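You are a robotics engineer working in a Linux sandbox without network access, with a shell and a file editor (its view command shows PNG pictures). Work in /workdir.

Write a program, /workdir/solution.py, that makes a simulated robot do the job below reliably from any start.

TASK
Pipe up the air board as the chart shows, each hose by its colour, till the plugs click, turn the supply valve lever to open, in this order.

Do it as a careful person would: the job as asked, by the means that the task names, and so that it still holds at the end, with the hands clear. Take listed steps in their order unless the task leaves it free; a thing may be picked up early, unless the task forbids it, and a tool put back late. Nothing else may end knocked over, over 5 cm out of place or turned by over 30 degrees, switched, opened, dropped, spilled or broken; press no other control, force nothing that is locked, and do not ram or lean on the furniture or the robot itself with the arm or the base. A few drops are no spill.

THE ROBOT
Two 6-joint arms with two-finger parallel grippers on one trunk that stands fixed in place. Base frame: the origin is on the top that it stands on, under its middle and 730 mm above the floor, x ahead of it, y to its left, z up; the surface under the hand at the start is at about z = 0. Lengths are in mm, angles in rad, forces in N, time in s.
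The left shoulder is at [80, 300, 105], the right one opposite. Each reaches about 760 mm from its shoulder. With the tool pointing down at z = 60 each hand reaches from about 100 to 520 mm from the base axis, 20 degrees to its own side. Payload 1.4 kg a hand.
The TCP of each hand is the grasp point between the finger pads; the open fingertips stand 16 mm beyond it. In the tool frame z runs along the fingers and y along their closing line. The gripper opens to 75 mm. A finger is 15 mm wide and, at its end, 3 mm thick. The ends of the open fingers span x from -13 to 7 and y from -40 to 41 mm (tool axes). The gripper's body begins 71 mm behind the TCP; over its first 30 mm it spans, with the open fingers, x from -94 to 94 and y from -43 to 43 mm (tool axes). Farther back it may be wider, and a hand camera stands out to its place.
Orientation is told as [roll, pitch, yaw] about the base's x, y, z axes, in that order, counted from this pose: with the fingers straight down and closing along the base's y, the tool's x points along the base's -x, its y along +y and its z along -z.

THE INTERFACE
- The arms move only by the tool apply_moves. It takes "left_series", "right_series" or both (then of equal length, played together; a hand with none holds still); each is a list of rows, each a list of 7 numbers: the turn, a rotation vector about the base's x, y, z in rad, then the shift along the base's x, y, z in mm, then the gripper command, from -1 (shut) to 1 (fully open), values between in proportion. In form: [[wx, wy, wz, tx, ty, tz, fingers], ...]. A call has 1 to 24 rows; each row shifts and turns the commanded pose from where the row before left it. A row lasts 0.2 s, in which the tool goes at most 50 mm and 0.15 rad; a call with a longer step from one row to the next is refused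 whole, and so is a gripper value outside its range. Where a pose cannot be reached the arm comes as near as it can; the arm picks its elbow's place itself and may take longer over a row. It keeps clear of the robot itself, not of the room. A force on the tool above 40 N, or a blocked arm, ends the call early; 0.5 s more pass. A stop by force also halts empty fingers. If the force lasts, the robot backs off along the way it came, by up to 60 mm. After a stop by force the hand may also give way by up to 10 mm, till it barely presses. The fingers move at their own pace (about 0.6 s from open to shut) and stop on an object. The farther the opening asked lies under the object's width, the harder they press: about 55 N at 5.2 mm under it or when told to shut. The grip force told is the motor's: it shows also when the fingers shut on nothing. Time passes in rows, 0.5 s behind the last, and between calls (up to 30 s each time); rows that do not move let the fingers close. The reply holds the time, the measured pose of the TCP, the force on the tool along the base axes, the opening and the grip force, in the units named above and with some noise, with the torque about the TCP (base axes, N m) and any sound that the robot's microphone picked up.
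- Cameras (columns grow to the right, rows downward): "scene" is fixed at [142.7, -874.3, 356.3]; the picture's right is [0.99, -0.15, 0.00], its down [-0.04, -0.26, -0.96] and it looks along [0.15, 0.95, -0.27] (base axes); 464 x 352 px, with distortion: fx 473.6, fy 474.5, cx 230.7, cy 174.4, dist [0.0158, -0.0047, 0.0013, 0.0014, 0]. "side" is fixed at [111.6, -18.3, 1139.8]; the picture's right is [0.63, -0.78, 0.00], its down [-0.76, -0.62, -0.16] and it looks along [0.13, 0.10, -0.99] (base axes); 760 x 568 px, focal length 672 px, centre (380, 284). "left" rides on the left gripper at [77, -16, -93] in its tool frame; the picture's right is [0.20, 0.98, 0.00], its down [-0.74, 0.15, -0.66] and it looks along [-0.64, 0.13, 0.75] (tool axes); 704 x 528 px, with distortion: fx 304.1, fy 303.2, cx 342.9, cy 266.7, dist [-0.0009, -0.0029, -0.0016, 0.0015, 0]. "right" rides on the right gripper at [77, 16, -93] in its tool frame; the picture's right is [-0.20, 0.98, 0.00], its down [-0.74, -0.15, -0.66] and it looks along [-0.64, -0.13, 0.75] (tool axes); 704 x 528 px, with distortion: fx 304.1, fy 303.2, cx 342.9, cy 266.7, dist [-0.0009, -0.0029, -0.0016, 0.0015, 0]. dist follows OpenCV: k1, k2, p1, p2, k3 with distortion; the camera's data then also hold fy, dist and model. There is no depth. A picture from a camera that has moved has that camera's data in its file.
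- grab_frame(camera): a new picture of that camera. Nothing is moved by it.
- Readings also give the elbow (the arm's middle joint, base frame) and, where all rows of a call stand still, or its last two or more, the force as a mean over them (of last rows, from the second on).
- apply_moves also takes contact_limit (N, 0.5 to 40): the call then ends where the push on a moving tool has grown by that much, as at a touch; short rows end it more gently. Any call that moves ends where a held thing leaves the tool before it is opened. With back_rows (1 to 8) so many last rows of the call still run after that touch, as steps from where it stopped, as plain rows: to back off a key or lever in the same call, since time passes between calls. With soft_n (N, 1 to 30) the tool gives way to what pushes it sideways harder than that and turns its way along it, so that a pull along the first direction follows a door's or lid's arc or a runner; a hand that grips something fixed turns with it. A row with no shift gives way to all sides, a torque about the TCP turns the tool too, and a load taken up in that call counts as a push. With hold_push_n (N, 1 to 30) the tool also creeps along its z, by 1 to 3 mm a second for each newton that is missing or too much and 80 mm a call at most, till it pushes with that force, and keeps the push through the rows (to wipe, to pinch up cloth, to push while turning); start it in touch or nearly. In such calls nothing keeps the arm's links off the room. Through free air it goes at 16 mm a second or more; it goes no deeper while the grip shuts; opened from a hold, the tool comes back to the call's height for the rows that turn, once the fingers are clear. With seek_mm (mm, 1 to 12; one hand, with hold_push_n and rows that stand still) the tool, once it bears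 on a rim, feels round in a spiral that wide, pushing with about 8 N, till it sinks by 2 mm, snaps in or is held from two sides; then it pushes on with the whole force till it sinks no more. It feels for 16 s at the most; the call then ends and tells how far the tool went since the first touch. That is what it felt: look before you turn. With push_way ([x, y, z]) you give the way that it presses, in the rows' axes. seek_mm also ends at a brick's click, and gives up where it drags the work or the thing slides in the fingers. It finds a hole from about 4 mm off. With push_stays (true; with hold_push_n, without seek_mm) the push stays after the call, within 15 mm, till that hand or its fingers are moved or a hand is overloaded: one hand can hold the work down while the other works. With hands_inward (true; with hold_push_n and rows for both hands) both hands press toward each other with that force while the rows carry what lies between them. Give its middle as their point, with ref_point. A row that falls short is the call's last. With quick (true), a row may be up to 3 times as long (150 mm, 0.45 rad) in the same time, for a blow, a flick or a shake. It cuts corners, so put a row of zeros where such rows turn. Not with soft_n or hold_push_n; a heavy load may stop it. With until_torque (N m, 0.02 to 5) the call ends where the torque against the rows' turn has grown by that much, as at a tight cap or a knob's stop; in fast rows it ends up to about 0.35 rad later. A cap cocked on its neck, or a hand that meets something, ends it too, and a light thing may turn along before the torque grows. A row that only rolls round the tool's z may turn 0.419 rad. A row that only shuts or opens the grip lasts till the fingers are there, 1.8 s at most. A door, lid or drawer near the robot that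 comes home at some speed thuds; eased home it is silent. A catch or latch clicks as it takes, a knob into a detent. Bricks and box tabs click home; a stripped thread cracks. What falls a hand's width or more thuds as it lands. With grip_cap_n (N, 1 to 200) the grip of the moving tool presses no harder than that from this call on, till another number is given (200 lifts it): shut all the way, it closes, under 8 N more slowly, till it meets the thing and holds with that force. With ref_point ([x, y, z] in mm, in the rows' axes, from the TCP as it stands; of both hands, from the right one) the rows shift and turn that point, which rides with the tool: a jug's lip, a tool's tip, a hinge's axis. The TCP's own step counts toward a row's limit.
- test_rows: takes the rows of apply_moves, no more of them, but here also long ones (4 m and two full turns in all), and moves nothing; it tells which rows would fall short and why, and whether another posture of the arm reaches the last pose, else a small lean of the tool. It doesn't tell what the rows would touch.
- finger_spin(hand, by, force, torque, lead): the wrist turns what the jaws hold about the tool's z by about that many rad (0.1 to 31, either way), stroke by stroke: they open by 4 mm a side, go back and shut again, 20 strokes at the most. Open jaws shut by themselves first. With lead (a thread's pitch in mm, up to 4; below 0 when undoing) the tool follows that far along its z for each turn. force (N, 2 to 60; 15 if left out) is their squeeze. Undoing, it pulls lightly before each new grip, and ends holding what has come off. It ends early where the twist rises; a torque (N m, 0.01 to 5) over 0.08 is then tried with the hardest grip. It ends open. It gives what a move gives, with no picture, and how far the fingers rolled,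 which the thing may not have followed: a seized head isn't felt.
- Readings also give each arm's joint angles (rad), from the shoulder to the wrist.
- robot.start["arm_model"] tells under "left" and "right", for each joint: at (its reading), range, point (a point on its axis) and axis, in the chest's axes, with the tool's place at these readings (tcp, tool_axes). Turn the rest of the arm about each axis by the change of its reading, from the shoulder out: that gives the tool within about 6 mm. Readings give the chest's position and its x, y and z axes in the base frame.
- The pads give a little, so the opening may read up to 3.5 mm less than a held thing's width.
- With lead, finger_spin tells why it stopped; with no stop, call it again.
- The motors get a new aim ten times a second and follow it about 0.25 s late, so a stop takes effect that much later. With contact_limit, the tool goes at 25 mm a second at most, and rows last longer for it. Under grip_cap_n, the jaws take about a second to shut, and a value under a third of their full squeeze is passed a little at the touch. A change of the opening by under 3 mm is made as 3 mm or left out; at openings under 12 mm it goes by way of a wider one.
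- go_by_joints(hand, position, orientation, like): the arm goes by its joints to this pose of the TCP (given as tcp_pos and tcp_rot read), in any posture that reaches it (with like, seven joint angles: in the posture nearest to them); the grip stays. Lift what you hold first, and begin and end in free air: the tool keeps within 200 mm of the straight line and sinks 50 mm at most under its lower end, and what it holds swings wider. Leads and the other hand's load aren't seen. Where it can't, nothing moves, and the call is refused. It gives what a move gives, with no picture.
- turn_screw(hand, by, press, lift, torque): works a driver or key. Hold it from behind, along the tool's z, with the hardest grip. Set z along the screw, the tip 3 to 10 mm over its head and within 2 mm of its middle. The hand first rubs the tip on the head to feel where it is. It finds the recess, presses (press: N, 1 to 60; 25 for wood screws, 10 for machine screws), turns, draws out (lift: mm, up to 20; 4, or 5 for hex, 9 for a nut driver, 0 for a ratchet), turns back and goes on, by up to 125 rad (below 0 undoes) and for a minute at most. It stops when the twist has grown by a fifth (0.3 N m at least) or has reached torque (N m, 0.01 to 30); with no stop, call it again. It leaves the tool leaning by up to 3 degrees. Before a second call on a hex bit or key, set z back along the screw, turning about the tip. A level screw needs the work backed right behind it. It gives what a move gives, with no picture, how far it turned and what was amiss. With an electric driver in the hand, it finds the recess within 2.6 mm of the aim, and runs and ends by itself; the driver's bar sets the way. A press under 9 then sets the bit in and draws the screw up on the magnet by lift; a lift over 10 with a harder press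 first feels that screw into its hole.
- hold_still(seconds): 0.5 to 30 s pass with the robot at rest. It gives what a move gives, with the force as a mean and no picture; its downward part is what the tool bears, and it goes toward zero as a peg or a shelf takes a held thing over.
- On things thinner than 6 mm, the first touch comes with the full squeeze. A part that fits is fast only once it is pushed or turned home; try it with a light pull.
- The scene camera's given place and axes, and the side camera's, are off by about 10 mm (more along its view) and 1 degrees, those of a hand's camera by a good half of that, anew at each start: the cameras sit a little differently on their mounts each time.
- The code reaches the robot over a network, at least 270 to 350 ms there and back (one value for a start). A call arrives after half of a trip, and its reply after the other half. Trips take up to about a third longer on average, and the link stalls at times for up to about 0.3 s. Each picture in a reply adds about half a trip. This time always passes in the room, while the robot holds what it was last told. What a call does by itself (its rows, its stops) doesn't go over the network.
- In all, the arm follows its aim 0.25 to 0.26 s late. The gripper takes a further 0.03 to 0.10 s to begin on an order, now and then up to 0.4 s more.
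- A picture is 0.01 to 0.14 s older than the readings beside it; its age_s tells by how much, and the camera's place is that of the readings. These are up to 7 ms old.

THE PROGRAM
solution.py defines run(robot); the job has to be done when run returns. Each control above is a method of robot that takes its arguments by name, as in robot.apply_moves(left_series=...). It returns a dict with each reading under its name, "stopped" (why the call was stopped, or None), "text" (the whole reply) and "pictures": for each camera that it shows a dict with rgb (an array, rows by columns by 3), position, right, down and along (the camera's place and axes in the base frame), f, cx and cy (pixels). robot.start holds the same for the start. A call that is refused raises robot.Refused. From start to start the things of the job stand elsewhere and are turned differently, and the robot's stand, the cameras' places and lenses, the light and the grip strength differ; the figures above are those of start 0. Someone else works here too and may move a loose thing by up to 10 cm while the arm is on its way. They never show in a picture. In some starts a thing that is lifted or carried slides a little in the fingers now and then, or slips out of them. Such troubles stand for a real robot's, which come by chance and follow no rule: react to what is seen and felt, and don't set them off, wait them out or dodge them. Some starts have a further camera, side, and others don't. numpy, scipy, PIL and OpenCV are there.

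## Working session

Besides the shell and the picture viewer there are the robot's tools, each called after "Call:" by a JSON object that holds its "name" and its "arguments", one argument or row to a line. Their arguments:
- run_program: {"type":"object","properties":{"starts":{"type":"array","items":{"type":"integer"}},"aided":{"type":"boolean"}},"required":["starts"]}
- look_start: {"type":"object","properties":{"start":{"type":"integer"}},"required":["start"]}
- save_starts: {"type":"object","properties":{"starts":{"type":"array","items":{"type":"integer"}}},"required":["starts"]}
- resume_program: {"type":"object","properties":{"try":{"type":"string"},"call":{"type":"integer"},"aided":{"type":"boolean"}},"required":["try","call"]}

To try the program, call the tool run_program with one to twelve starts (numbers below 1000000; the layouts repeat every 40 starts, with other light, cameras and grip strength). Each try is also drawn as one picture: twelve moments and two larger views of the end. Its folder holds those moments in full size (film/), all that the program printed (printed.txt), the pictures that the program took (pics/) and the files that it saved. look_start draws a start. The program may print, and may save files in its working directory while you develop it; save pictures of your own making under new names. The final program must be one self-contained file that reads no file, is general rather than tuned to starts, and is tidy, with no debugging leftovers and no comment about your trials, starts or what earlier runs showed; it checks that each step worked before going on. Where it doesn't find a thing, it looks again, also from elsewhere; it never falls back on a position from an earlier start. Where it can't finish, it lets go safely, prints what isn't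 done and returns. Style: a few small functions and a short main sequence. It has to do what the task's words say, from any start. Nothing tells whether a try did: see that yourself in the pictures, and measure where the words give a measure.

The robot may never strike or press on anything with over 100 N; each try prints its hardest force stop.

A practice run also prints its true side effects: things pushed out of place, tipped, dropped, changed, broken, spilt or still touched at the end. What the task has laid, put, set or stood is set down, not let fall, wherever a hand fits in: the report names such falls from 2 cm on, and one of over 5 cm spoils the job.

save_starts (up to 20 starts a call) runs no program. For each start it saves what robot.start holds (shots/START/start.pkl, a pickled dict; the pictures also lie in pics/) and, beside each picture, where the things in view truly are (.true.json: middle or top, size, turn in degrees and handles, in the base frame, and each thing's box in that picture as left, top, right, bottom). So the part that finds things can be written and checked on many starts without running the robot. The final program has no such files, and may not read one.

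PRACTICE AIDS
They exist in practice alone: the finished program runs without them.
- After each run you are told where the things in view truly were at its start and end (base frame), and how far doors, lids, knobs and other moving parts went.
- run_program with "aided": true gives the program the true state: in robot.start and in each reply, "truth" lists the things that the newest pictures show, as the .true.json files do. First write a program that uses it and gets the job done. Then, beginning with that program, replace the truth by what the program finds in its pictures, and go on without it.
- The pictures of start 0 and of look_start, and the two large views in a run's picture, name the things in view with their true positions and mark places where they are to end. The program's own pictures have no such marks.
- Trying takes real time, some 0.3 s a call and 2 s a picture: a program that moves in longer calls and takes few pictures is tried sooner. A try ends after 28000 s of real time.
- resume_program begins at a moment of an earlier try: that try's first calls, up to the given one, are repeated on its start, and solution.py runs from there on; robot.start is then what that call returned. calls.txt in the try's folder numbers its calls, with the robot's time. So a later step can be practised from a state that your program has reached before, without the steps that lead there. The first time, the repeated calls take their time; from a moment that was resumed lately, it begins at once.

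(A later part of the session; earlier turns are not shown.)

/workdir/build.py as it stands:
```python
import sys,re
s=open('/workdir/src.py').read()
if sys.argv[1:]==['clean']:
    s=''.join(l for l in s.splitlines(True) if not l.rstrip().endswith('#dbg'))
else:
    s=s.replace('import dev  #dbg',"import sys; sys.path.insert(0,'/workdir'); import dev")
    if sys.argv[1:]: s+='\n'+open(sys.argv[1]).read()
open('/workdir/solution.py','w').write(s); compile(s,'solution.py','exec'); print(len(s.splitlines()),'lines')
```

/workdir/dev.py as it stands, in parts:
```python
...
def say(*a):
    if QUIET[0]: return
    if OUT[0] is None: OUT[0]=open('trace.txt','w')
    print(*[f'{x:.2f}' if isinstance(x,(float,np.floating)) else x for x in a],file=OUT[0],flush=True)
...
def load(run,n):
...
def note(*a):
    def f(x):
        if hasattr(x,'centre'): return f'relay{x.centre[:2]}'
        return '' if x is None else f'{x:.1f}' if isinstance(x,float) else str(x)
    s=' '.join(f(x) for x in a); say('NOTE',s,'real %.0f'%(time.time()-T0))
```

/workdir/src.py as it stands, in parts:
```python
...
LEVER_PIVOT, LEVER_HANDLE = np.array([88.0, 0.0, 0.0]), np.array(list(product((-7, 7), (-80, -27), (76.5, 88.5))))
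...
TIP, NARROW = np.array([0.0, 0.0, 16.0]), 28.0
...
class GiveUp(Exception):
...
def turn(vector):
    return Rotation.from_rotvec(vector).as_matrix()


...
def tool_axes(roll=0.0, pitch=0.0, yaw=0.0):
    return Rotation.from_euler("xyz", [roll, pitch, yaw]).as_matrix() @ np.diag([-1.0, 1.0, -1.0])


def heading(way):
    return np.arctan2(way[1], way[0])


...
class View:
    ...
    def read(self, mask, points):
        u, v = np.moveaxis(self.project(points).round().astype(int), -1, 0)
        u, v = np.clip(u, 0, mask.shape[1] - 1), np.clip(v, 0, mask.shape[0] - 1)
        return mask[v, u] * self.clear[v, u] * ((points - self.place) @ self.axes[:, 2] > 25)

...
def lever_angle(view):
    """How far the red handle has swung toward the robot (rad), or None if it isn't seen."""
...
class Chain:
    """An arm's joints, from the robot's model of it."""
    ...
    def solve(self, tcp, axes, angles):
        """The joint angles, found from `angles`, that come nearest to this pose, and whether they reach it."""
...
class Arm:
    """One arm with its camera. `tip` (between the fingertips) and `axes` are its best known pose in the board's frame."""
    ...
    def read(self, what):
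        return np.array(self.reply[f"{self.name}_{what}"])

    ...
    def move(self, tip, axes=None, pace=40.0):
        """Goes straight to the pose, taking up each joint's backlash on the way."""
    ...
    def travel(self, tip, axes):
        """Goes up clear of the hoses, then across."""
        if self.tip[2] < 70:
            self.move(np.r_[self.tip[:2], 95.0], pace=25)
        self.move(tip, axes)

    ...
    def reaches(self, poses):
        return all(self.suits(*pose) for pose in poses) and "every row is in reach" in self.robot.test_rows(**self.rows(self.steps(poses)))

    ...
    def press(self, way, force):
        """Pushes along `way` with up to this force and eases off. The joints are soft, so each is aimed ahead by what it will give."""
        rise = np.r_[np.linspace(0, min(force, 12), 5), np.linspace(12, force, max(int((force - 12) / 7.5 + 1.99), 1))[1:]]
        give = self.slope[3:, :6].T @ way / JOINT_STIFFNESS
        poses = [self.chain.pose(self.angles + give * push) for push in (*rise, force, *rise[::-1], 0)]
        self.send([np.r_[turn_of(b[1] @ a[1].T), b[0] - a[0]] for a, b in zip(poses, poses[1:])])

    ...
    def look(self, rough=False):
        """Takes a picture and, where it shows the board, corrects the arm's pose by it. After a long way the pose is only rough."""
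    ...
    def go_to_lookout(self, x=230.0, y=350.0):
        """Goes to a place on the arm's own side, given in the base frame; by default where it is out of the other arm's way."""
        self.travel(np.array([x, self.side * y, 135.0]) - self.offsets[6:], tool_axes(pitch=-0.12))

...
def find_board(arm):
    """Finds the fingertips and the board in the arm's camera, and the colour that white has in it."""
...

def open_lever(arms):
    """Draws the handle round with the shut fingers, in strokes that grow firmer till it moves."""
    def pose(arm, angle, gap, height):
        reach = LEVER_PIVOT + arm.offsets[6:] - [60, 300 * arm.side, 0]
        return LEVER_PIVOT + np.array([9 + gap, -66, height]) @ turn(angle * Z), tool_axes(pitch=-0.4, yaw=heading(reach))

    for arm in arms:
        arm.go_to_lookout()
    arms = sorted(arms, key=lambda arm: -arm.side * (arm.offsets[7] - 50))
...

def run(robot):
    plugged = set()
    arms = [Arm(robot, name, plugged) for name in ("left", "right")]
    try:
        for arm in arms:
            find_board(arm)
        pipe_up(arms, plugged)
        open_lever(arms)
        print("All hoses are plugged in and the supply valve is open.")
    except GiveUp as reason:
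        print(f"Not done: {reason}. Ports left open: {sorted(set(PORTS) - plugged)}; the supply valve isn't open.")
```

Call:
{"name": "run_program", "arguments": {
  "starts": [0,6,7,8,12],
  "aided": true
}}

```text
start 0: the program crashed; ended at 26 s after 14 calls; force stops 0; side effects: none; picture: runs/018_start0/film.png
truly, at the start (base frame, mm): yellow air hose middle [176.0, 254.0, 5.0]; yellow hose plug middle [288.0, 287.0, 7.0], turned -98.0 degrees; yellow hose plug middle [263.0, 182.0, 7.0], turned -103.0 degrees; white air hose middle [279.0, 204.0, 4.0]; white hose plug middle [374.0, 265.0, 7.0], turned -84.0 degrees; white hose plug middle [385.0, 166.0, 7.0], turned -83.0 degrees; green air hose middle [267.0, 16.0, 4.0]; green hose plug middle [361.0, 76.0, 7.0], turned -85.0 degrees; green hose plug middle [373.0, -24.0, 7.0], turned -84.0 degrees; blue air hose middle [186.0, 4.0, 8.0]; blue hose plug middle [294.0, -2.0, 7.0], turned -120.0 degrees; blue hose plug middle [258.0, -82.0, 7.0], turned -115.0 degrees; red air hose middle [244.0, -99.0, 4.0]; red hose plug middle [356.0, -116.0, 7.0], turned -125.0 degrees; red hose plug middle [299.0, -198.0, 7.0], turned -125.0 degrees; supply valve lever middle [516.0, 83.0, 81.0], turned to 0.0 degrees (shut 0.0, open 90.0)
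truly, at the end (base frame, mm): yellow air hose middle [176.0, 254.0, 5.0]; yellow hose plug middle [288.0, 287.0, 7.0], turned -98.0 degrees; yellow hose plug middle [263.0, 182.0, 7.0], turned -103.0 degrees; white air hose middle [279.0, 204.0, 4.0]; white hose plug middle [374.0, 265.0, 7.0], turned -84.0 degrees; white hose plug middle [385.0, 166.0, 7.0], turned -83.0 degrees; green air hose middle [267.0, 16.0, 4.0]; green hose plug middle [361.0, 76.0, 7.0], turned -85.0 degrees; green hose plug middle [373.0, -24.0, 7.0], turned -84.0 degrees; blue air hose middle [186.0, 4.0, 8.0]; blue hose plug middle [294.0, -2.0, 7.0], turned -120.0 degrees; blue hose plug middle [258.0, -82.0, 7.0], turned -115.0 degrees; red air hose middle [244.0, -99.0, 4.0]; red hose plug middle [356.0, -116.0, 7.0], turned -125.0 degrees; red hose plug middle [299.0, -198.0, 7.0], turned -125.0 degrees; supply valve lever middle [516.0, 83.0, 81.0], turned to 0.0 degrees (shut 0.0, open 90.0)
truly, parts that move: supply valve lever turns from 0 (shut) to 90 (open) degrees: 0 at the start, 0 to 0 on the way, 0 at the end
Traceback (most recent call last):
  File "solution.py", line 1033, in run
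    open_lever(arms)
    ~~~~~~~~~~^^^^^^
  File "solution.py", line 989, in open_lever
    raise GiveUp("the lever is out of reach")
<run_path>.GiveUp: the lever is out of reach

start 6: the program ran to its end; ended at 149 s after 64 calls; force stops 0; side effects: none; picture: runs/018_start6/film.png
truly, at the start (base frame, mm): yellow air hose middle [139.0, 456.0, 4.0]; yellow hose plug middle [244.0, 499.0, 7.0], turned -94.0 degrees; yellow hose plug middle [237.0, 399.0, 7.0], turned -94.0 degrees; white air hose middle [204.0, 340.0, 5.0]; white hose plug middle [317.0, 359.0, 7.0], turned -109.0 degrees; white hose plug middle [284.0, 265.0, 7.0], turned -109.0 degrees; green air hose middle [273.0, 230.0, 4.0]; green hose plug middle [383.0, 257.0, 7.0], turned -102.0 degrees; green hose plug middle [361.0, 160.0, 7.0], turned -102.0 degrees; blue air hose middle [231.0, 12.0, 4.0]; blue hose plug middle [335.0, 57.0, 7.0], turned -93.0 degrees; blue hose plug middle [330.0, -43.0, 7.0], turned -93.0 degrees; red air hose middle [263.0, -205.0, 4.0]; red hose plug middle [317.0, -106.0, 7.0], turned -55.0 degrees; red hose plug middle [374.0, -188.0, 7.0], turned -55.0 degrees; supply valve lever middle [516.0, 183.0, 81.0], turned to 0.0 degrees (shut 0.0, open 90.0)
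truly, at the end (base frame, mm): yellow air hose middle [139.0, 456.0, 4.0]; yellow hose plug middle [244.0, 499.0, 7.0], turned -94.0 degrees; yellow hose plug middle [237.0, 399.0, 7.0], turned -94.0 degrees; white air hose middle [204.0, 340.0, 5.0]; white hose plug middle [317.0, 359.0, 7.0], turned -109.0 degrees; white hose plug middle [284.0, 265.0, 7.0], turned -109.0 degrees; green air hose middle [273.0, 230.0, 4.0]; green hose plug middle [383.0, 257.0, 7.0], turned -102.0 degrees; green hose plug middle [361.0, 160.0, 7.0], turned -102.0 degrees; blue air hose middle [231.0, 12.0, 4.0]; blue hose plug middle [335.0, 57.0, 7.0], turned -93.0 degrees; blue hose plug middle [330.0, -43.0, 7.0], turned -93.0 degrees; red air hose middle [263.0, -205.0, 4.0]; red hose plug middle [317.0, -106.0, 7.0], turned -55.0 degrees; red hose plug middle [374.0, -188.0, 7.0], turned -55.0 degrees; supply valve lever middle [469.0, 230.0, 81.0], turned to 90.0 degrees (shut 0.0, open 90.0)
truly, parts that move: supply valve lever turns from 0 (shut) to 90 (open) degrees: 0 at the start, 0 to 90 on the way, 90 at the end

start 7: the program crashed; ended at 25 s after 14 calls; force stops 0; side effects: none; picture: runs/018_start7/film.png
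truly, at the start (base frame, mm): yellow air hose middle [182.0, 197.0, 6.0]; yellow hose plug middle [262.0, 271.0, 7.0], turned -74.0 degrees; yellow hose plug middle [292.0, 191.0, 7.0], turned -68.0 degrees; white air hose middle [232.0, 182.0, 4.0]; white hose plug middle [345.0, 218.0, 7.0], turned -98.0 degrees; white hose plug middle [315.0, 103.0, 7.0], turned -106.0 degrees; green air hose middle [224.0, 35.0, 4.0]; green hose plug middle [335.0, 49.0, 7.0], turned -109.0 degrees; green hose plug middle [303.0, -45.0, 7.0], turned -109.0 degrees; blue air hose middle [145.0, -64.0, 5.0]; blue hose plug middle [234.0, 9.0, 7.0], turned -77.0 degrees; blue hose plug middle [255.0, -98.0, 7.0], turned -81.0 degrees; red air hose middle [273.0, -307.0, 4.0]; red hose plug middle [384.0, -291.0, 7.0], turned -109.0 degrees; red hose plug middle [353.0, -386.0, 7.0], turned -108.0 degrees; supply valve lever middle [516.0, 33.0, 81.0], turned to 0.0 degrees (shut 0.0, open 90.0)
truly, at the end (base frame, mm): yellow air hose middle [182.0, 197.0, 6.0]; yellow hose plug middle [262.0, 271.0, 7.0], turned -74.0 degrees; yellow hose plug middle [292.0, 191.0, 7.0], turned -68.0 degrees; white air hose middle [232.0, 182.0, 4.0]; white hose plug middle [345.0, 218.0, 7.0], turned -98.0 degrees; white hose plug middle [315.0, 103.0, 7.0], turned -106.0 degrees; green air hose middle [224.0, 35.0, 4.0]; green hose plug middle [335.0, 49.0, 7.0], turned -109.0 degrees; green hose plug middle [303.0, -45.0, 7.0], turned -109.0 degrees; blue air hose middle [145.0, -64.0, 5.0]; blue hose plug middle [234.0, 9.0, 7.0], turned -77.0 degrees; blue hose plug middle [255.0, -98.0, 7.0], turned -81.0 degrees; red air hose middle [273.0, -307.0, 4.0]; red hose plug middle [384.0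, -291.0, 7.0], turned -109.0 degrees; red hose plug middle [353.0, -386.0, 7.0], turned -108.0 degrees; supply valve lever middle [516.0, 33.0, 81.0], turned to 0.0 degrees (shut 0.0, open 90.0)
truly, parts that move: supply valve lever turns from 0 (shut) to 90 (open) degrees: 0 at the start, 0 to 0 on the way, 0 at the end
Traceback (most recent call last):
  File "solution.py", line 1033, in run
    open_lever(arms)
    ~~~~~~~~~~^^^^^^
  File "solution.py", line 989, in open_lever
    raise GiveUp("the lever is out of reach")
<run_path>.GiveUp: the lever is out of reach

start 8: the program crashed; ended at 33 s after 17 calls; force stops 0; side effects: none; picture: runs/018_start8/film.png
truly, at the start (base frame, mm): yellow air hose middle [218.0, 329.0, 4.0]; yellow hose plug middle [330.0, 319.0, 7.0], turned -121.0 degrees; yellow hose plug middle [279.0, 233.0, 7.0], turned -121.0 degrees; white air hose middle [173.0, 53.0, 6.0]; white hose plug middle [282.0, 77.0, 7.0], turned -103.0 degrees; white hose plug middle [259.0, -17.0, 7.0], turned -103.0 degrees; green air hose middle [264.0, 61.0, 4.0]; green hose plug middle [371.0, 95.0, 7.0], turned -99.0 degrees; green hose plug middle [355.0, -4.0, 7.0], turned -99.0 degrees; blue air hose middle [229.0, -92.0, 4.0]; blue hose plug middle [334.0, -52.0, 7.0], turned -96.0 degrees; blue hose plug middle [324.0, -152.0, 7.0], turned -96.0 degrees; red air hose middle [275.0, -264.0, 4.0]; red hose plug middle [388.0, -263.0, 7.0], turned -116.0 degrees; red hose plug middle [344.0, -353.0, 7.0], turned -116.0 degrees; supply valve lever middle [516.0, -17.0, 81.0], turned to 0.0 degrees (shut 0.0, open 90.0)
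truly, at the end (base frame, mm): yellow air hose middle [218.0, 329.0, 4.0]; yellow hose plug middle [330.0, 319.0, 7.0], turned -121.0 degrees; yellow hose plug middle [279.0, 233.0, 7.0], turned -121.0 degrees; white air hose middle [173.0, 53.0, 6.0]; white hose plug middle [282.0, 77.0, 7.0], turned -103.0 degrees; white hose plug middle [259.0, -17.0, 7.0], turned -103.0 degrees; green air hose middle [264.0, 61.0, 4.0]; green hose plug middle [371.0, 95.0, 7.0], turned -99.0 degrees; green hose plug middle [355.0, -4.0, 7.0], turned -99.0 degrees; blue air hose middle [229.0, -92.0, 4.0]; blue hose plug middle [334.0, -52.0, 7.0], turned -96.0 degrees; blue hose plug middle [324.0, -152.0, 7.0], turned -96.0 degrees; red air hose middle [275.0, -264.0, 4.0]; red hose plug middle [388.0, -263.0, 7.0], turned -116.0 degrees; red hose plug middle [344.0, -353.0, 7.0], turned -116.0 degrees; supply valve lever middle [516.0, -17.0, 81.0], turned to 0.0 degrees (shut 0.0, open 90.0)
truly, parts that move: supply valve lever turns from 0 (shut) to 90 (open) degrees: 0 at the start, 0 to 0 on the way, 0 at the end
Traceback (most recent call last):
  File "solution.py", line 1033, in run
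    open_lever(arms)
    ~~~~~~~~~~^^^^^^
  File "solution.py", line 989, in open_lever
    raise GiveUp("the lever is out of reach")
<run_path>.GiveUp: the lever is out of reach

start 12: the program ran to its end; ended at 101 s after 54 calls; force stops 0; side effects: none; picture: runs/018_start12/film.png
truly, at the start (base frame, mm): yellow air hose middle [221.0, 256.0, 4.0]; yellow hose plug middle [277.0, 356.0, 7.0], turned -55.0 degrees; yellow hose plug middle [330.0, 271.0, 7.0], turned -55.0 degrees; white air hose middle [260.0, 273.0, 9.0]; white hose plug middle [372.0, 308.0, 7.0], turned -99.0 degrees; white hose plug middle [343.0, 190.0, 7.0], turned -110.0 degrees; green air hose middle [263.0, -25.0, 12.0]; green hose plug middle [354.0, 36.0, 7.0], turned -80.0 degrees; green hose plug middle [371.0, -62.0, 7.0], turned -80.0 degrees; blue air hose middle [221.0, 101.0, 4.0]; blue hose plug middle [334.0, 99.0, 7.0], turned -118.0 degrees; blue hose plug middle [288.0, 10.0, 7.0], turned -117.0 degrees; red air hose middle [171.0, -146.0, 4.0]; red hose plug middle [253.0, -68.0, 7.0], turned -73.0 degrees; red hose plug middle [282.0, -164.0, 7.0], turned -73.0 degrees; supply valve lever middle [516.0, 133.0, 81.0], turned to 0.0 degrees (shut 0.0, open 90.0)
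truly, at the end (base frame, mm): yellow air hose middle [221.0, 256.0, 4.0]; yellow hose plug middle [277.0, 356.0, 7.0], turned -55.0 degrees; yellow hose plug middle [330.0, 271.0, 7.0], turned -55.0 degrees; white air hose middle [260.0, 273.0, 9.0]; white hose plug middle [372.0, 308.0, 7.0], turned -99.0 degrees; white hose plug middle [343.0, 190.0, 7.0], turned -110.0 degrees; green air hose middle [263.0, -25.0, 12.0]; green hose plug middle [354.0, 36.0, 7.0], turned -80.0 degrees; green hose plug middle [371.0, -62.0, 7.0], turned -80.0 degrees; blue air hose middle [221.0, 101.0, 4.0]; blue hose plug middle [334.0, 99.0, 7.0], turned -118.0 degrees; blue hose plug middle [288.0, 10.0, 7.0], turned -117.0 degrees; red air hose middle [171.0, -146.0, 4.0]; red hose plug middle [253.0, -68.0, 7.0], turned -73.0 degrees; red hose plug middle [282.0, -164.0, 7.0], turned -73.0 degrees; supply valve lever middle [469.0, 180.0, 81.0], turned to 90.0 degrees (shut 0.0, open 90.0)
truly, parts that move: supply valve lever turns from 0 (shut) to 90 (open) degrees: 0 at the start, 0 to 90 on the way, 90 at the end
```

```bash
cd /workdir && python tr.py 18_6 1 60 | cut -c1-200 | tail -70 | grep -v "aim miss" | head -60; cat > t_lev.py <<'EOF'
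import pickle,numpy as np,dev
from src import *
st=pickle.load(open('shots/0/start.pkl','rb'))
ch={n:Chain(st['arm_model'][n],np.array(st['chest position'])) for n in ('left','right')}
print(ch['left'].range)
for Y0 in (30,80,130,180,230):
  for name,side in (('left',1),('right',-1)):
    out=[]
    for pitch in (-0.4,-0.55,-0.7,-0.85,-1.0):
        ok=''
        for angle,gap,h in ((0,12,115),(0,12,73),(0.8,0,73),(1.6,0,73)):
            reach=LEVER_PIVOT+[428,Y0,0]-np.array([60,300*side,0])
            tip=LEVER_PIVOT+[428,Y0,0]+np.array([9+gap,-66,h])@turn(angle*Z); ax=tool_axes(pitch=pitch,yaw=heading(reach))
            a,f=ch[name].solve(tip-ax@TIP,ax,ch[name].at)
            m=min((a-ch[name].range[:,0]).min(),(ch[name].range[:,1]-a).min())
            ok+=f'{a[2]:.1f}/{m:.1f} ' if f else '   -    '
        out.append(ok)
    print(Y0,name,' | '.join(out))
EOF
python t_lev.py
```

```text
NOTE board right [436.3 225.0 1.8] [-1.3 -1.6 1.3 -2.2 -0.8 2.6] [74.0 17.4 -105.6] [221.7 217.1 200.4] real 83
r t 63.60 7 [-209.4 -577.6 130.5] [-2.1 -8.3 0.3] F [1.3 0.7 1.8]
l t 64.90 2 [-198.0 117.3 136.5] [-0.1 -6.5 0.2] F [1.5 0.8 1.9] w 27.60
r t 66.20 2 [-207.3 -573.0 131.0] [0.5 -5.9 0.2] F [-1.8 1.4 -4.3]
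l t 69.20 9 [38.8 -63.7 121.0] [0.6 -23.0 -8.4] F [2.5 -1.3 0.7] w 0.00
NOTE LEVER left 0.0 real 89
l t 72.00 6 [104.4 -64.0 105.9] [-0.1 -22.4 -8.8] F [-5.7 0.8 -2.6] w 0.00
l t 74.50 5 [108.0 -64.7 73.4] [0.1 -23.0 -8.6] F [-4.6 0.9 -1.1] w 0.00
l t 76.90 4 [108.5 -67.7 74.1] [-0.3 -25.2 -8.1] F [6.9 -1.0 -0.6] w 0.00
l t 80.00 11 [108.4 -67.3 74.2] [-0.1 -25.7 -8.1] F [4.4 -0.5 -1.2] w 0.00 |v12 miss[1.3 2.6 -1.1]
lever 4.00 0.00
l t 82.40 4 [107.0 -65.1 76.5] [0.1 -25.5 -8.3] F [7.9 -0.9 -0.6] w 0.00
l t 85.50 11 [106.0 -64.9 76.6] [0.4 -25.8 -8.5] F [3.9 0.8 -4.2] w 0.00 |v13
lever 7.00 0.00
l t 87.80 4 [104.8 -65.2 79.9] [0.3 -25.4 -8.5] F [2.6 1.3 -2.2] w 0.00
l t 90.90 11 [99.8 -65.5 79.8] [0.0 -24.4 -8.4] F [-1.1 2.7 -4.2] w 0.00 |v14
lever 10.00 4.00
l t 93.10 3 [99.8 -65.8 80.9] [0.3 -24.9 -8.5] F [10.7 0.3 2.2] w 0.00
l t 96.60 13 [81.6 -65.2 81.0] [0.3 -22.0 -9.1] F [3.8 1.6 1.3] w 0.00 |v15
lever 13.00 21.00
l t 98.90 4 [80.6 -65.3 81.2] [0.7 -25.3 -8.7] F [8.7 -0.2 1.3] w 0.00
l t 102.40 13 [70.0 -62.6 80.7] [0.9 -24.3 -8.4] F [0.3 3.0 0.7] w 0.00 |v16
lever 13.00 31.00
l t 104.80 4 [70.2 -62.3 81.4] [0.5 -25.5 -9.0] F [9.9 -0.4 2.7] w 0.00
l t 108.20 13 [59.2 -61.0 80.8] [-0.1 -23.8 -9.1] F [1.4 1.5 -0.5] w 0.00 |v17
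lever 13.00 39.00
l t 110.40 3 [59.5 -61.0 81.3] [-0.5 -25.0 -8.4] F [8.6 -1.6 2.7] w 0.00
l t 113.90 13 [48.7 -58.1 80.4] [-1.1 -23.6 -7.8] F [2.1 0.7 1.5] w 0.00 |v18
lever 13.00 48.00
l t 116.00 3 [48.3 -56.8 80.6] [-1.3 -24.4 -8.0] F [7.9 -3.3 3.7] w 0.00
l t 119.50 13 [37.4 -50.6 79.8] [-0.9 -22.7 -8.0] F [3.5 0.6 1.0] w 0.00 |v19
lever 13.00 58.00
l t 121.70 3 [36.7 -48.9 79.5] [-1.3 -23.6 -8.6] F [5.5 -3.4 4.5] w 0.00
l t 125.20 13 [23.3 -38.1 75.1] [-0.7 -20.7 -8.1] F [-0.9 -0.1 1.4] w 0.00 |v20
lever 13.00 72.00
l t 127.50 4 [23.8 -36.2 75.7] [-1.6 -22.8 -8.9] F [4.0 -4.7 4.5] w 0.00
l t 131.00 13 [13.5 -18.8 72.0] [1.5 -20.3 -8.9] F [-1.2 0.9 1.1] w 0.00 |v21
lever 13.00 88.00
l t 133.40 4 [9.8 -14.3 65.8] [-1.5 -19.9 -9.2] F [2.6 -2.5 1.6] w 0.00
l t 136.90 13 [9.6 -11.8 65.5] [-1.2 -20.1 -9.3] F [-0.7 -2.5 0.9] w 0.00 |v22 miss[-0.8 -2.9 -0.2]
lever 13.00 90.00
l t 139.30 4 [9.5 -13.9 65.8] [-1.3 -20.0 -9.0] F [0.1 -4.6 -1.1] w 0.00
l t 142.70 13 [9.7 -13.9 65.9] [-1.3 -20.2 -8.8] F [-1.9 -3.2 -2.4] w 0.00 |v23
lever 16.00 90.00
l t 144.90 3 [15.3 -14.8 71.1] [-0.4 -21.4 -7.8] F [-4.1 -1.7 -3.0] w 0.00
l t 146.80 5 [42.7 -5.3 131.4] [3.3 -27.5 -8.8] F [-0.6 0.1 -1.3] w 0.00
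l t 149.30 8 [-190.6 120.1 147.8] [0.4 -7.8 -0.2] F [2.2 -0.5 1.0]
NOTE LEVER left 90.0 16.0 real 159
[[-2.6  3.0]
 [-1.5  2.1]
 [ 0.0  3.1]
 [-1.5  1.5]
 [ 0.0  3.1]
 [-2.1  2.1]]
30 left    -       -    0.8/0.4 1.2/0.6  |    -    0.5/0.5 1.2/0.8 1.5/0.9  | 0.9/0.7 1.1/0.9 1.5/1.1 1.7/1.1  | 1.2/1.1 1.4/1.2 1.7/1.3 1.9/1.1  | 1.5/1.4 1.6/1.4 1.9/1.1 2.1/0.9 
30 right    -    0.3/0.2 1.0/0.5 1.0/0.5  | 0.8/0.5 1.0/0.7 1.4/0.8 1.3/0.8  | 1.2/0.9 1.3/1.0 1.6/1.1 1.6/1.1  | 1.5/1.2 1.6/1.3 1.8/1.2 1.8/1.2  | 1.7/1.3 1.8/1.2 2.0/1.0 2.0/1.0 
80 left    -       -    1.1/0.5 1.4/0.7  | 0.6/0.4 0.9/0.7 1.4/0.8 1.6/0.9  | 1.1/0.8 1.3/1.0 1.6/1.1 1.9/1.2  | 1.4/1.1 1.5/1.3 1.9/1.2 2.1/1.0  | 1.7/1.4 1.8/1.3 2.0/1.0 2.2/0.8 
80 right    -       -    0.7/0.4 0.5/0.3  |    -    0.7/0.6 1.2/0.8 1.1/0.7  | 1.0/0.8 1.2/0.9 1.5/1.1 1.4/1.0  | 1.3/1.1 1.5/1.3 1.7/1.3 1.6/1.3  | 1.6/1.4 1.7/1.4 1.9/1.2 1.8/1.2 
130 left    -    0.7/0.4 1.3/0.6 1.5/0.7  | 0.9/0.6 1.1/0.7 1.5/0.9 1.8/0.9  | 1.3/0.9 1.4/1.0 1.8/1.1 2.0/1.1  | 1.6/1.2 1.7/1.3 2.0/1.1 2.2/0.9  | 1.8/1.3 1.9/1.2 2.2/0.9 2.3/0.7 
130 right    -       -       -       -     |    -       -    0.9/0.6 0.7/0.5  | 0.6/0.6 0.9/0.8 1.2/1.0 1.1/0.9  | 1.1/1.0 1.3/1.2 1.5/1.3 1.4/1.3  | 1.4/1.4 1.5/1.4 1.7/1.3 1.7/1.4 
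180 left 0.6/0.3 0.9/0.5 1.4/0.7 1.6/0.7  | 1.1/0.6 1.3/0.8 1.6/0.9 1.8/1.0  | 1.4/0.9 1.6/1.1 1.9/1.2 2.0/1.0  | 1.7/1.2 1.8/1.3 2.1/1.0 2.2/0.8  | 1.9/1.2 2.0/1.1 2.2/0.8 2.4/0.7 
180 right    -       -       -       -     |    -       -       -       -     |    -       -    1.0/0.9 0.7/0.7  | 0.8/0.8 1.0/1.0 1.3/1.2 1.2/1.1  | 1.2/1.2 1.3/1.3 1.5/1.5 1.4/1.4 
230 left 0.8/0.3 1.1/0.5 1.5/0.7 1.7/0.7  | 1.2/0.7 1.4/0.8 1.7/0.9 1.9/1.0  | 1.5/0.9 1.6/1.1 1.9/1.1 2.1/1.0  | 1.7/1.2 1.9/1.2 2.1/0.9 2.3/0.8  | 1.9/1.1 2.0/1.0 2.3/0.8 2.4/0.6 
230 right    -       -       -       -     |    -       -       -       -     |    -       -       -       -     |    -    0.5/0.5 1.0/1.0 0.8/0.7  | 0.9/0.8 1.0/1.0 1.3/1.3 1.2/1.1 
```

View /workdir/runs/018_start6/film.png

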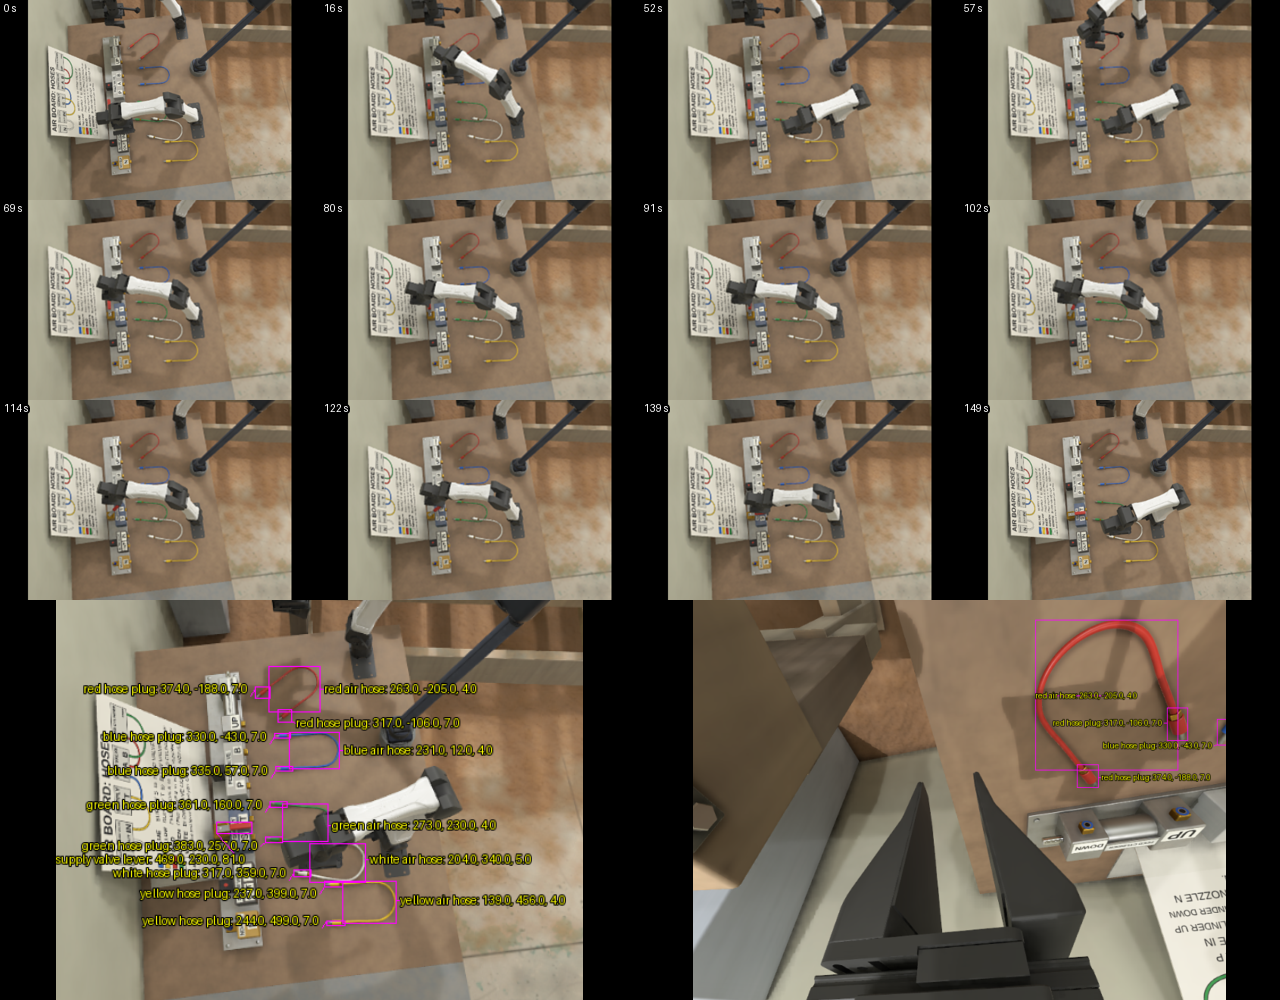

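```bash
cd /workdir && python - <<'EOF'
s=open('src.py').read()
a=s.index("def open_lever(arms):"); b=s.index("def run(robot):")
s=s[:a]+'''def behind_lever(arm, angle, gap, height):
    """The hand's pose with the shut fingers this far behind the handle. They lean as much as the reach needs."""
    reach = LEVER_PIVOT + arm.offsets[6:] - arm.chain.points[0]
    tip = LEVER_PIVOT + np.array([9 + gap, -66, height]) @ turn(angle * Z)
    return tip, tool_axes(pitch=-0.55 + 0.12 * angle - 0.1 * (height > 100), yaw=heading(reach))


def see_lever(arm):
    for aside in (0, 25, -50):
        arm.move(arm.tip + aside * Y)
        angle = lever_angle(arm.look(rough=True))
        if angle is not None:
            return angle
    raise GiveUp("the supply valve's lever wasn't found")


def draw_lever(arm, angle):
    """Draws the handle round in strokes that grow firmer till it moves; ends at its stop, or if the fingers slide off."""
    force = 7.0
    for height in (110, 74):
        arm.move(*behind_lever(arm, angle, 10, height), pace=12)
        arm.look()
    for _ in range(25):
        arm.move(*behind_lever(arm, angle, 0, 73), pace=6)
        arm.press(-X @ turn((angle + 0.1) * Z) - 0.3 * (angle < 0.6) * Z, force)
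        before, angle = angle, lever_angle(arm.look())
        dev.say('  lever', force, angle and np.degrees(angle))  #dbg
        angle = before if angle is None else angle
        if arm.tip[2] > 87 or (angle > 1.5 and angle - before < 0.02) or force > 35:
            break
        force += 3 * (angle - before < 0.1)
    arm.move(*behind_lever(arm, angle, 8, max(arm.tip[2], 76)), pace=10)
    arm.move(*behind_lever(arm, angle, 8, 120), pace=15)


def open_lever(arms):
    for arm in arms:
        arm.go_to_lookout()
    arms = sorted(arms, key=lambda arm: -arm.side * (arm.offsets[7] - 60))
    arm = next((arm for arm in arms if arm.reaches([behind_lever(arm, *at) for at in ((0, 10, 110), (0, 10, 73), (1.6, 0, 73))])), None)
    if not arm:
        raise GiveUp("the supply valve's lever is out of reach")
    arm.opening = 0.0
    for _ in range(4):
        arm.travel(*behind_lever(arm, 0, -60, 125))
        angle = see_lever(arm)
        dev.note('LEVER', arm.name, np.degrees(angle))  #dbg
        if angle > 1.52:
            return arm.go_to_lookout()
        draw_lever(arm, angle)
    raise GiveUp("the supply valve's lever didn't go all the way")


'''+s[b:]
open('src.py','w').write(s)
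EOF
cat > x_lever2.py <<'EOF'
def run(robot):
    plugged = set()
    arms = [Arm(robot, name, plugged) for name in ("left", "right")]
    for arm in arms:
        find_board(arm)
    open_lever(arms)
EOF
python build.py x_lever2.py; python - <<'EOF'
import pickle,numpy as np
from src import *
st=pickle.load(open('shots/0/start.pkl','rb'))
print(Chain(st['arm_model']['left'],np.array(st['chest position'])).points)
EOF
```

```text
1048 lines
[[ 60.0 300.1  64.2]
 [ 80.0 299.9 105.1]
 [193.9 298.9 343.3]
 [445.3 296.6 363.9]
 [483.6 296.3 289.2]
 [443.5 296.3 254.6]]
```

Call:
{"name": "run_program", "arguments": {
  "starts": [0,7,8,10],
  "aided": true
}}

```text
start 0: the program ran to its end; ended at 113 s after 61 calls; force stops 0; side effects: none; picture: runs/019_start0/film.png
truly, at the start (base frame, mm): yellow air hose middle [176.0, 254.0, 5.0]; yellow hose plug middle [288.0, 287.0, 7.0], turned -98.0 degrees; yellow hose plug middle [263.0, 182.0, 7.0], turned -103.0 degrees; white air hose middle [279.0, 204.0, 4.0]; white hose plug middle [374.0, 265.0, 7.0], turned -84.0 degrees; white hose plug middle [385.0, 166.0, 7.0], turned -83.0 degrees; green air hose middle [267.0, 16.0, 4.0]; green hose plug middle [361.0, 76.0, 7.0], turned -85.0 degrees; green hose plug middle [373.0, -24.0, 7.0], turned -84.0 degrees; blue air hose middle [186.0, 4.0, 8.0]; blue hose plug middle [294.0, -2.0, 7.0], turned -120.0 degrees; blue hose plug middle [258.0, -82.0, 7.0], turned -115.0 degrees; red air hose middle [244.0, -99.0, 4.0]; red hose plug middle [356.0, -116.0, 7.0], turned -125.0 degrees; red hose plug middle [299.0, -198.0, 7.0], turned -125.0 degrees; supply valve lever middle [516.0, 83.0, 81.0], turned to 0.0 degrees (shut 0.0,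 open 90.0)
truly, at the end (base frame, mm): yellow air hose middle [176.0, 254.0, 5.0]; yellow hose plug middle [288.0, 287.0, 7.0], turned -98.0 degrees; yellow hose plug middle [263.0, 182.0, 7.0], turned -103.0 degrees; white air hose middle [279.0, 204.0, 4.0]; white hose plug middle [374.0, 265.0, 7.0], turned -84.0 degrees; white hose plug middle [385.0, 166.0, 7.0], turned -83.0 degrees; green air hose middle [267.0, 16.0, 4.0]; green hose plug middle [361.0, 76.0, 7.0], turned -85.0 degrees; green hose plug middle [373.0, -24.0, 7.0], turned -84.0 degrees; blue air hose middle [186.0, 4.0, 8.0]; blue hose plug middle [294.0, -2.0, 7.0], turned -120.0 degrees; blue hose plug middle [258.0, -82.0, 7.0], turned -115.0 degrees; red air hose middle [244.0, -99.0, 4.0]; red hose plug middle [356.0, -116.0, 7.0], turned -125.0 degrees; red hose plug middle [299.0, -198.0, 7.0], turned -125.0 degrees; supply valve lever middle [469.0, 130.0, 81.0], turned to 90.0 degrees (shut 0.0, open 90.0)
truly, parts that move: supply valve lever turns from 0 (shut) to 90 (open) degrees: 0 at the start, 0 to 90 on the way, 90 at the end

start 7: the program ran to its end; ended at 111 s after 61 calls; force stops 0; side effects: none; picture: runs/019_start7/film.png
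truly, at the start (base frame, mm): yellow air hose middle [182.0, 197.0, 6.0]; yellow hose plug middle [262.0, 271.0, 7.0], turned -74.0 degrees; yellow hose plug middle [292.0, 191.0, 7.0], turned -68.0 degrees; white air hose middle [232.0, 182.0, 4.0]; white hose plug middle [345.0, 218.0, 7.0], turned -98.0 degrees; white hose plug middle [315.0, 103.0, 7.0], turned -106.0 degrees; green air hose middle [224.0, 35.0, 4.0]; green hose plug middle [335.0, 49.0, 7.0], turned -109.0 degrees; green hose plug middle [303.0, -45.0, 7.0], turned -109.0 degrees; blue air hose middle [145.0, -64.0, 5.0]; blue hose plug middle [234.0, 9.0, 7.0], turned -77.0 degrees; blue hose plug middle [255.0, -98.0, 7.0], turned -81.0 degrees; red air hose middle [273.0, -307.0, 4.0]; red hose plug middle [384.0, -291.0, 7.0], turned -109.0 degrees; red hose plug middle [353.0, -386.0, 7.0], turned -108.0 degrees; supply valve lever middle [516.0, 33.0, 81.0], turned to 0.0 degrees (shut 0.0, open 90.0)
truly, at the end (base frame, mm): yellow air hose middle [182.0, 197.0, 6.0]; yellow hose plug middle [262.0, 271.0, 7.0], turned -74.0 degrees; yellow hose plug middle [292.0, 191.0, 7.0], turned -68.0 degrees; white air hose middle [232.0, 182.0, 4.0]; white hose plug middle [345.0, 218.0, 7.0], turned -98.0 degrees; white hose plug middle [315.0, 103.0, 7.0], turned -106.0 degrees; green air hose middle [224.0, 35.0, 4.0]; green hose plug middle [335.0, 49.0, 7.0], turned -109.0 degrees; green hose plug middle [303.0, -45.0, 7.0], turned -109.0 degrees; blue air hose middle [145.0, -64.0, 5.0]; blue hose plug middle [234.0, 9.0, 7.0], turned -77.0 degrees; blue hose plug middle [255.0, -98.0, 7.0], turned -81.0 degrees; red air hose middle [273.0, -307.0, 4.0]; red hose plug middle [384.0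, -291.0, 7.0], turned -109.0 degrees; red hose plug middle [353.0, -386.0, 7.0], turned -108.0 degrees; supply valve lever middle [469.0, 80.0, 81.0], turned to 90.0 degrees (shut 0.0, open 90.0)
truly, parts that move: supply valve lever turns from 0 (shut) to 90 (open) degrees: 0 at the start, 0 to 90 on the way, 90 at the end

start 8: the program ran to its end; ended at 114 s after 64 calls; force stops 0; side effects: none; picture: runs/019_start8/film.png
truly, at the start (base frame, mm): yellow air hose middle [218.0, 329.0, 4.0]; yellow hose plug middle [330.0, 319.0, 7.0], turned -121.0 degrees; yellow hose plug middle [279.0, 233.0, 7.0], turned -121.0 degrees; white air hose middle [173.0, 53.0, 6.0]; white hose plug middle [282.0, 77.0, 7.0], turned -103.0 degrees; white hose plug middle [259.0, -17.0, 7.0], turned -103.0 degrees; green air hose middle [264.0, 61.0, 4.0]; green hose plug middle [371.0, 95.0, 7.0], turned -99.0 degrees; green hose plug middle [355.0, -4.0, 7.0], turned -99.0 degrees; blue air hose middle [229.0, -92.0, 4.0]; blue hose plug middle [334.0, -52.0, 7.0], turned -96.0 degrees; blue hose plug middle [324.0, -152.0, 7.0], turned -96.0 degrees; red air hose middle [275.0, -264.0, 4.0]; red hose plug middle [388.0, -263.0, 7.0], turned -116.0 degrees; red hose plug middle [344.0, -353.0, 7.0], turned -116.0 degrees; supply valve lever middle [516.0, -17.0, 81.0], turned to 0.0 degrees (shut 0.0, open 90.0)
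truly, at the end (base frame, mm): yellow air hose middle [218.0, 329.0, 4.0]; yellow hose plug middle [330.0, 319.0, 7.0], turned -121.0 degrees; yellow hose plug middle [279.0, 233.0, 7.0], turned -121.0 degrees; white air hose middle [173.0, 53.0, 6.0]; white hose plug middle [282.0, 77.0, 7.0], turned -103.0 degrees; white hose plug middle [259.0, -17.0, 7.0], turned -103.0 degrees; green air hose middle [264.0, 61.0, 4.0]; green hose plug middle [371.0, 95.0, 7.0], turned -99.0 degrees; green hose plug middle [355.0, -4.0, 7.0], turned -99.0 degrees; blue air hose middle [229.0, -92.0, 4.0]; blue hose plug middle [334.0, -52.0, 7.0], turned -96.0 degrees; blue hose plug middle [324.0, -152.0, 7.0], turned -96.0 degrees; red air hose middle [275.0, -264.0, 4.0]; red hose plug middle [388.0, -263.0, 7.0], turned -116.0 degrees; red hose plug middle [344.0, -353.0, 7.0], turned -116.0 degrees; supply valve lever middle [469.0, 30.0, 81.0], turned to 90.0 degrees (shut 0.0, open 90.0)
truly, parts that move: supply valve lever turns from 0 (shut) to 90 (open) degrees: 0 at the start, 0 to 90 on the way, 90 at the end

start 10: the program ran to its end; ended at 102 s after 58 calls; force stops 0; side effects: none; picture: runs/019_start10/film.png
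truly, at the start (base frame, mm): yellow air hose middle [278.0, 357.0, 4.0]; yellow hose plug middle [389.0, 374.0, 7.0], turned -107.0 degrees; yellow hose plug middle [360.0, 279.0, 7.0], turned -107.0 degrees; white air hose middle [175.0, 30.0, 5.0]; white hose plug middle [254.0, 110.0, 7.0], turned -71.0 degrees; white hose plug middle [288.0, 15.0, 7.0], turned -72.0 degrees; green air hose middle [267.0, 91.0, 4.0]; green hose plug middle [376.0, 119.0, 7.0], turned -102.0 degrees; green hose plug middle [356.0, 21.0, 7.0], turned -102.0 degrees; blue air hose middle [248.0, -196.0, 4.0]; blue hose plug middle [319.0, -108.0, 7.0], turned -65.0 degrees; blue hose plug middle [361.0, -199.0, 7.0], turned -65.0 degrees; red air hose middle [182.0, -257.0, 6.0]; red hose plug middle [256.0, -172.0, 7.0], turned -68.0 degrees; red hose plug middle [297.0, -271.0, 7.0], turned -72.0 degrees; supply valve lever middle [516.0, 33.0, 81.0], turned to 0.0 degrees (shut 0.0, open 90.0)
truly, at the end (base frame, mm): yellow air hose middle [278.0, 357.0, 4.0]; yellow hose plug middle [389.0, 374.0, 7.0], turned -107.0 degrees; yellow hose plug middle [360.0, 279.0, 7.0], turned -107.0 degrees; white air hose middle [175.0, 30.0, 5.0]; white hose plug middle [254.0, 110.0, 7.0], turned -71.0 degrees; white hose plug middle [288.0, 15.0, 7.0], turned -72.0 degrees; green air hose middle [267.0, 91.0, 4.0]; green hose plug middle [376.0, 119.0, 7.0], turned -102.0 degrees; green hose plug middle [356.0, 21.0, 7.0], turned -102.0 degrees; blue air hose middle [248.0, -196.0, 4.0]; blue hose plug middle [319.0, -108.0, 7.0], turned -65.0 degrees; blue hose plug middle [361.0, -199.0, 7.0], turned -65.0 degrees; red air hose middle [182.0, -257.0, 6.0]; red hose plug middle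 [256.0, -172.0, 7.0], turned -68.0 degrees; red hose plug middle [297.0, -271.0, 7.0], turned -72.0 degrees; supply valve lever middle [469.0, 80.0, 81.0], turned to 90.0 degrees (shut 0.0, open 90.0)
truly, parts that move: supply valve lever turns from 0 (shut) to 90 (open) degrees: 0 at the start, 0 to 90 on the way, 90 at the end
```

```bash
cd /workdir && grep -h lever runs/019_start*/trace.txt | awk '{printf "%s/%s ",$2,$3} END{print ""}'; python build.py
```

```text
7.00/0.00 10.00/0.00 13.00/14.00 13.00/24.00 13.00/35.00 13.00/49.00 13.00/66.00 13.00/77.00 13.00/88.00 13.00/90.00 16.00/90.00 7.00/0.00 10.00/0.00 13.00/5.00 16.00/23.00 16.00/32.00 16.00/44.00 16.00/58.00 16.00/76.00 16.00/90.00 16.00/90.00 7.00/1.00 10.00/2.00 13.00/17.00 13.00/29.00 13.00/40.00 13.00/49.00 13.00/62.00 13.00/72.00 13.00/84.00 13.00/90.00 13.00/90.00 7.00/0.00 10.00/0.00 13.00/10.00 13.00/25.00 13.00/32.00 13.00/40.00 13.00/49.00 13.00/58.00 13.00/73.00 13.00/74.00 16.00/90.00 16.00/90.00 
1041 lines
```

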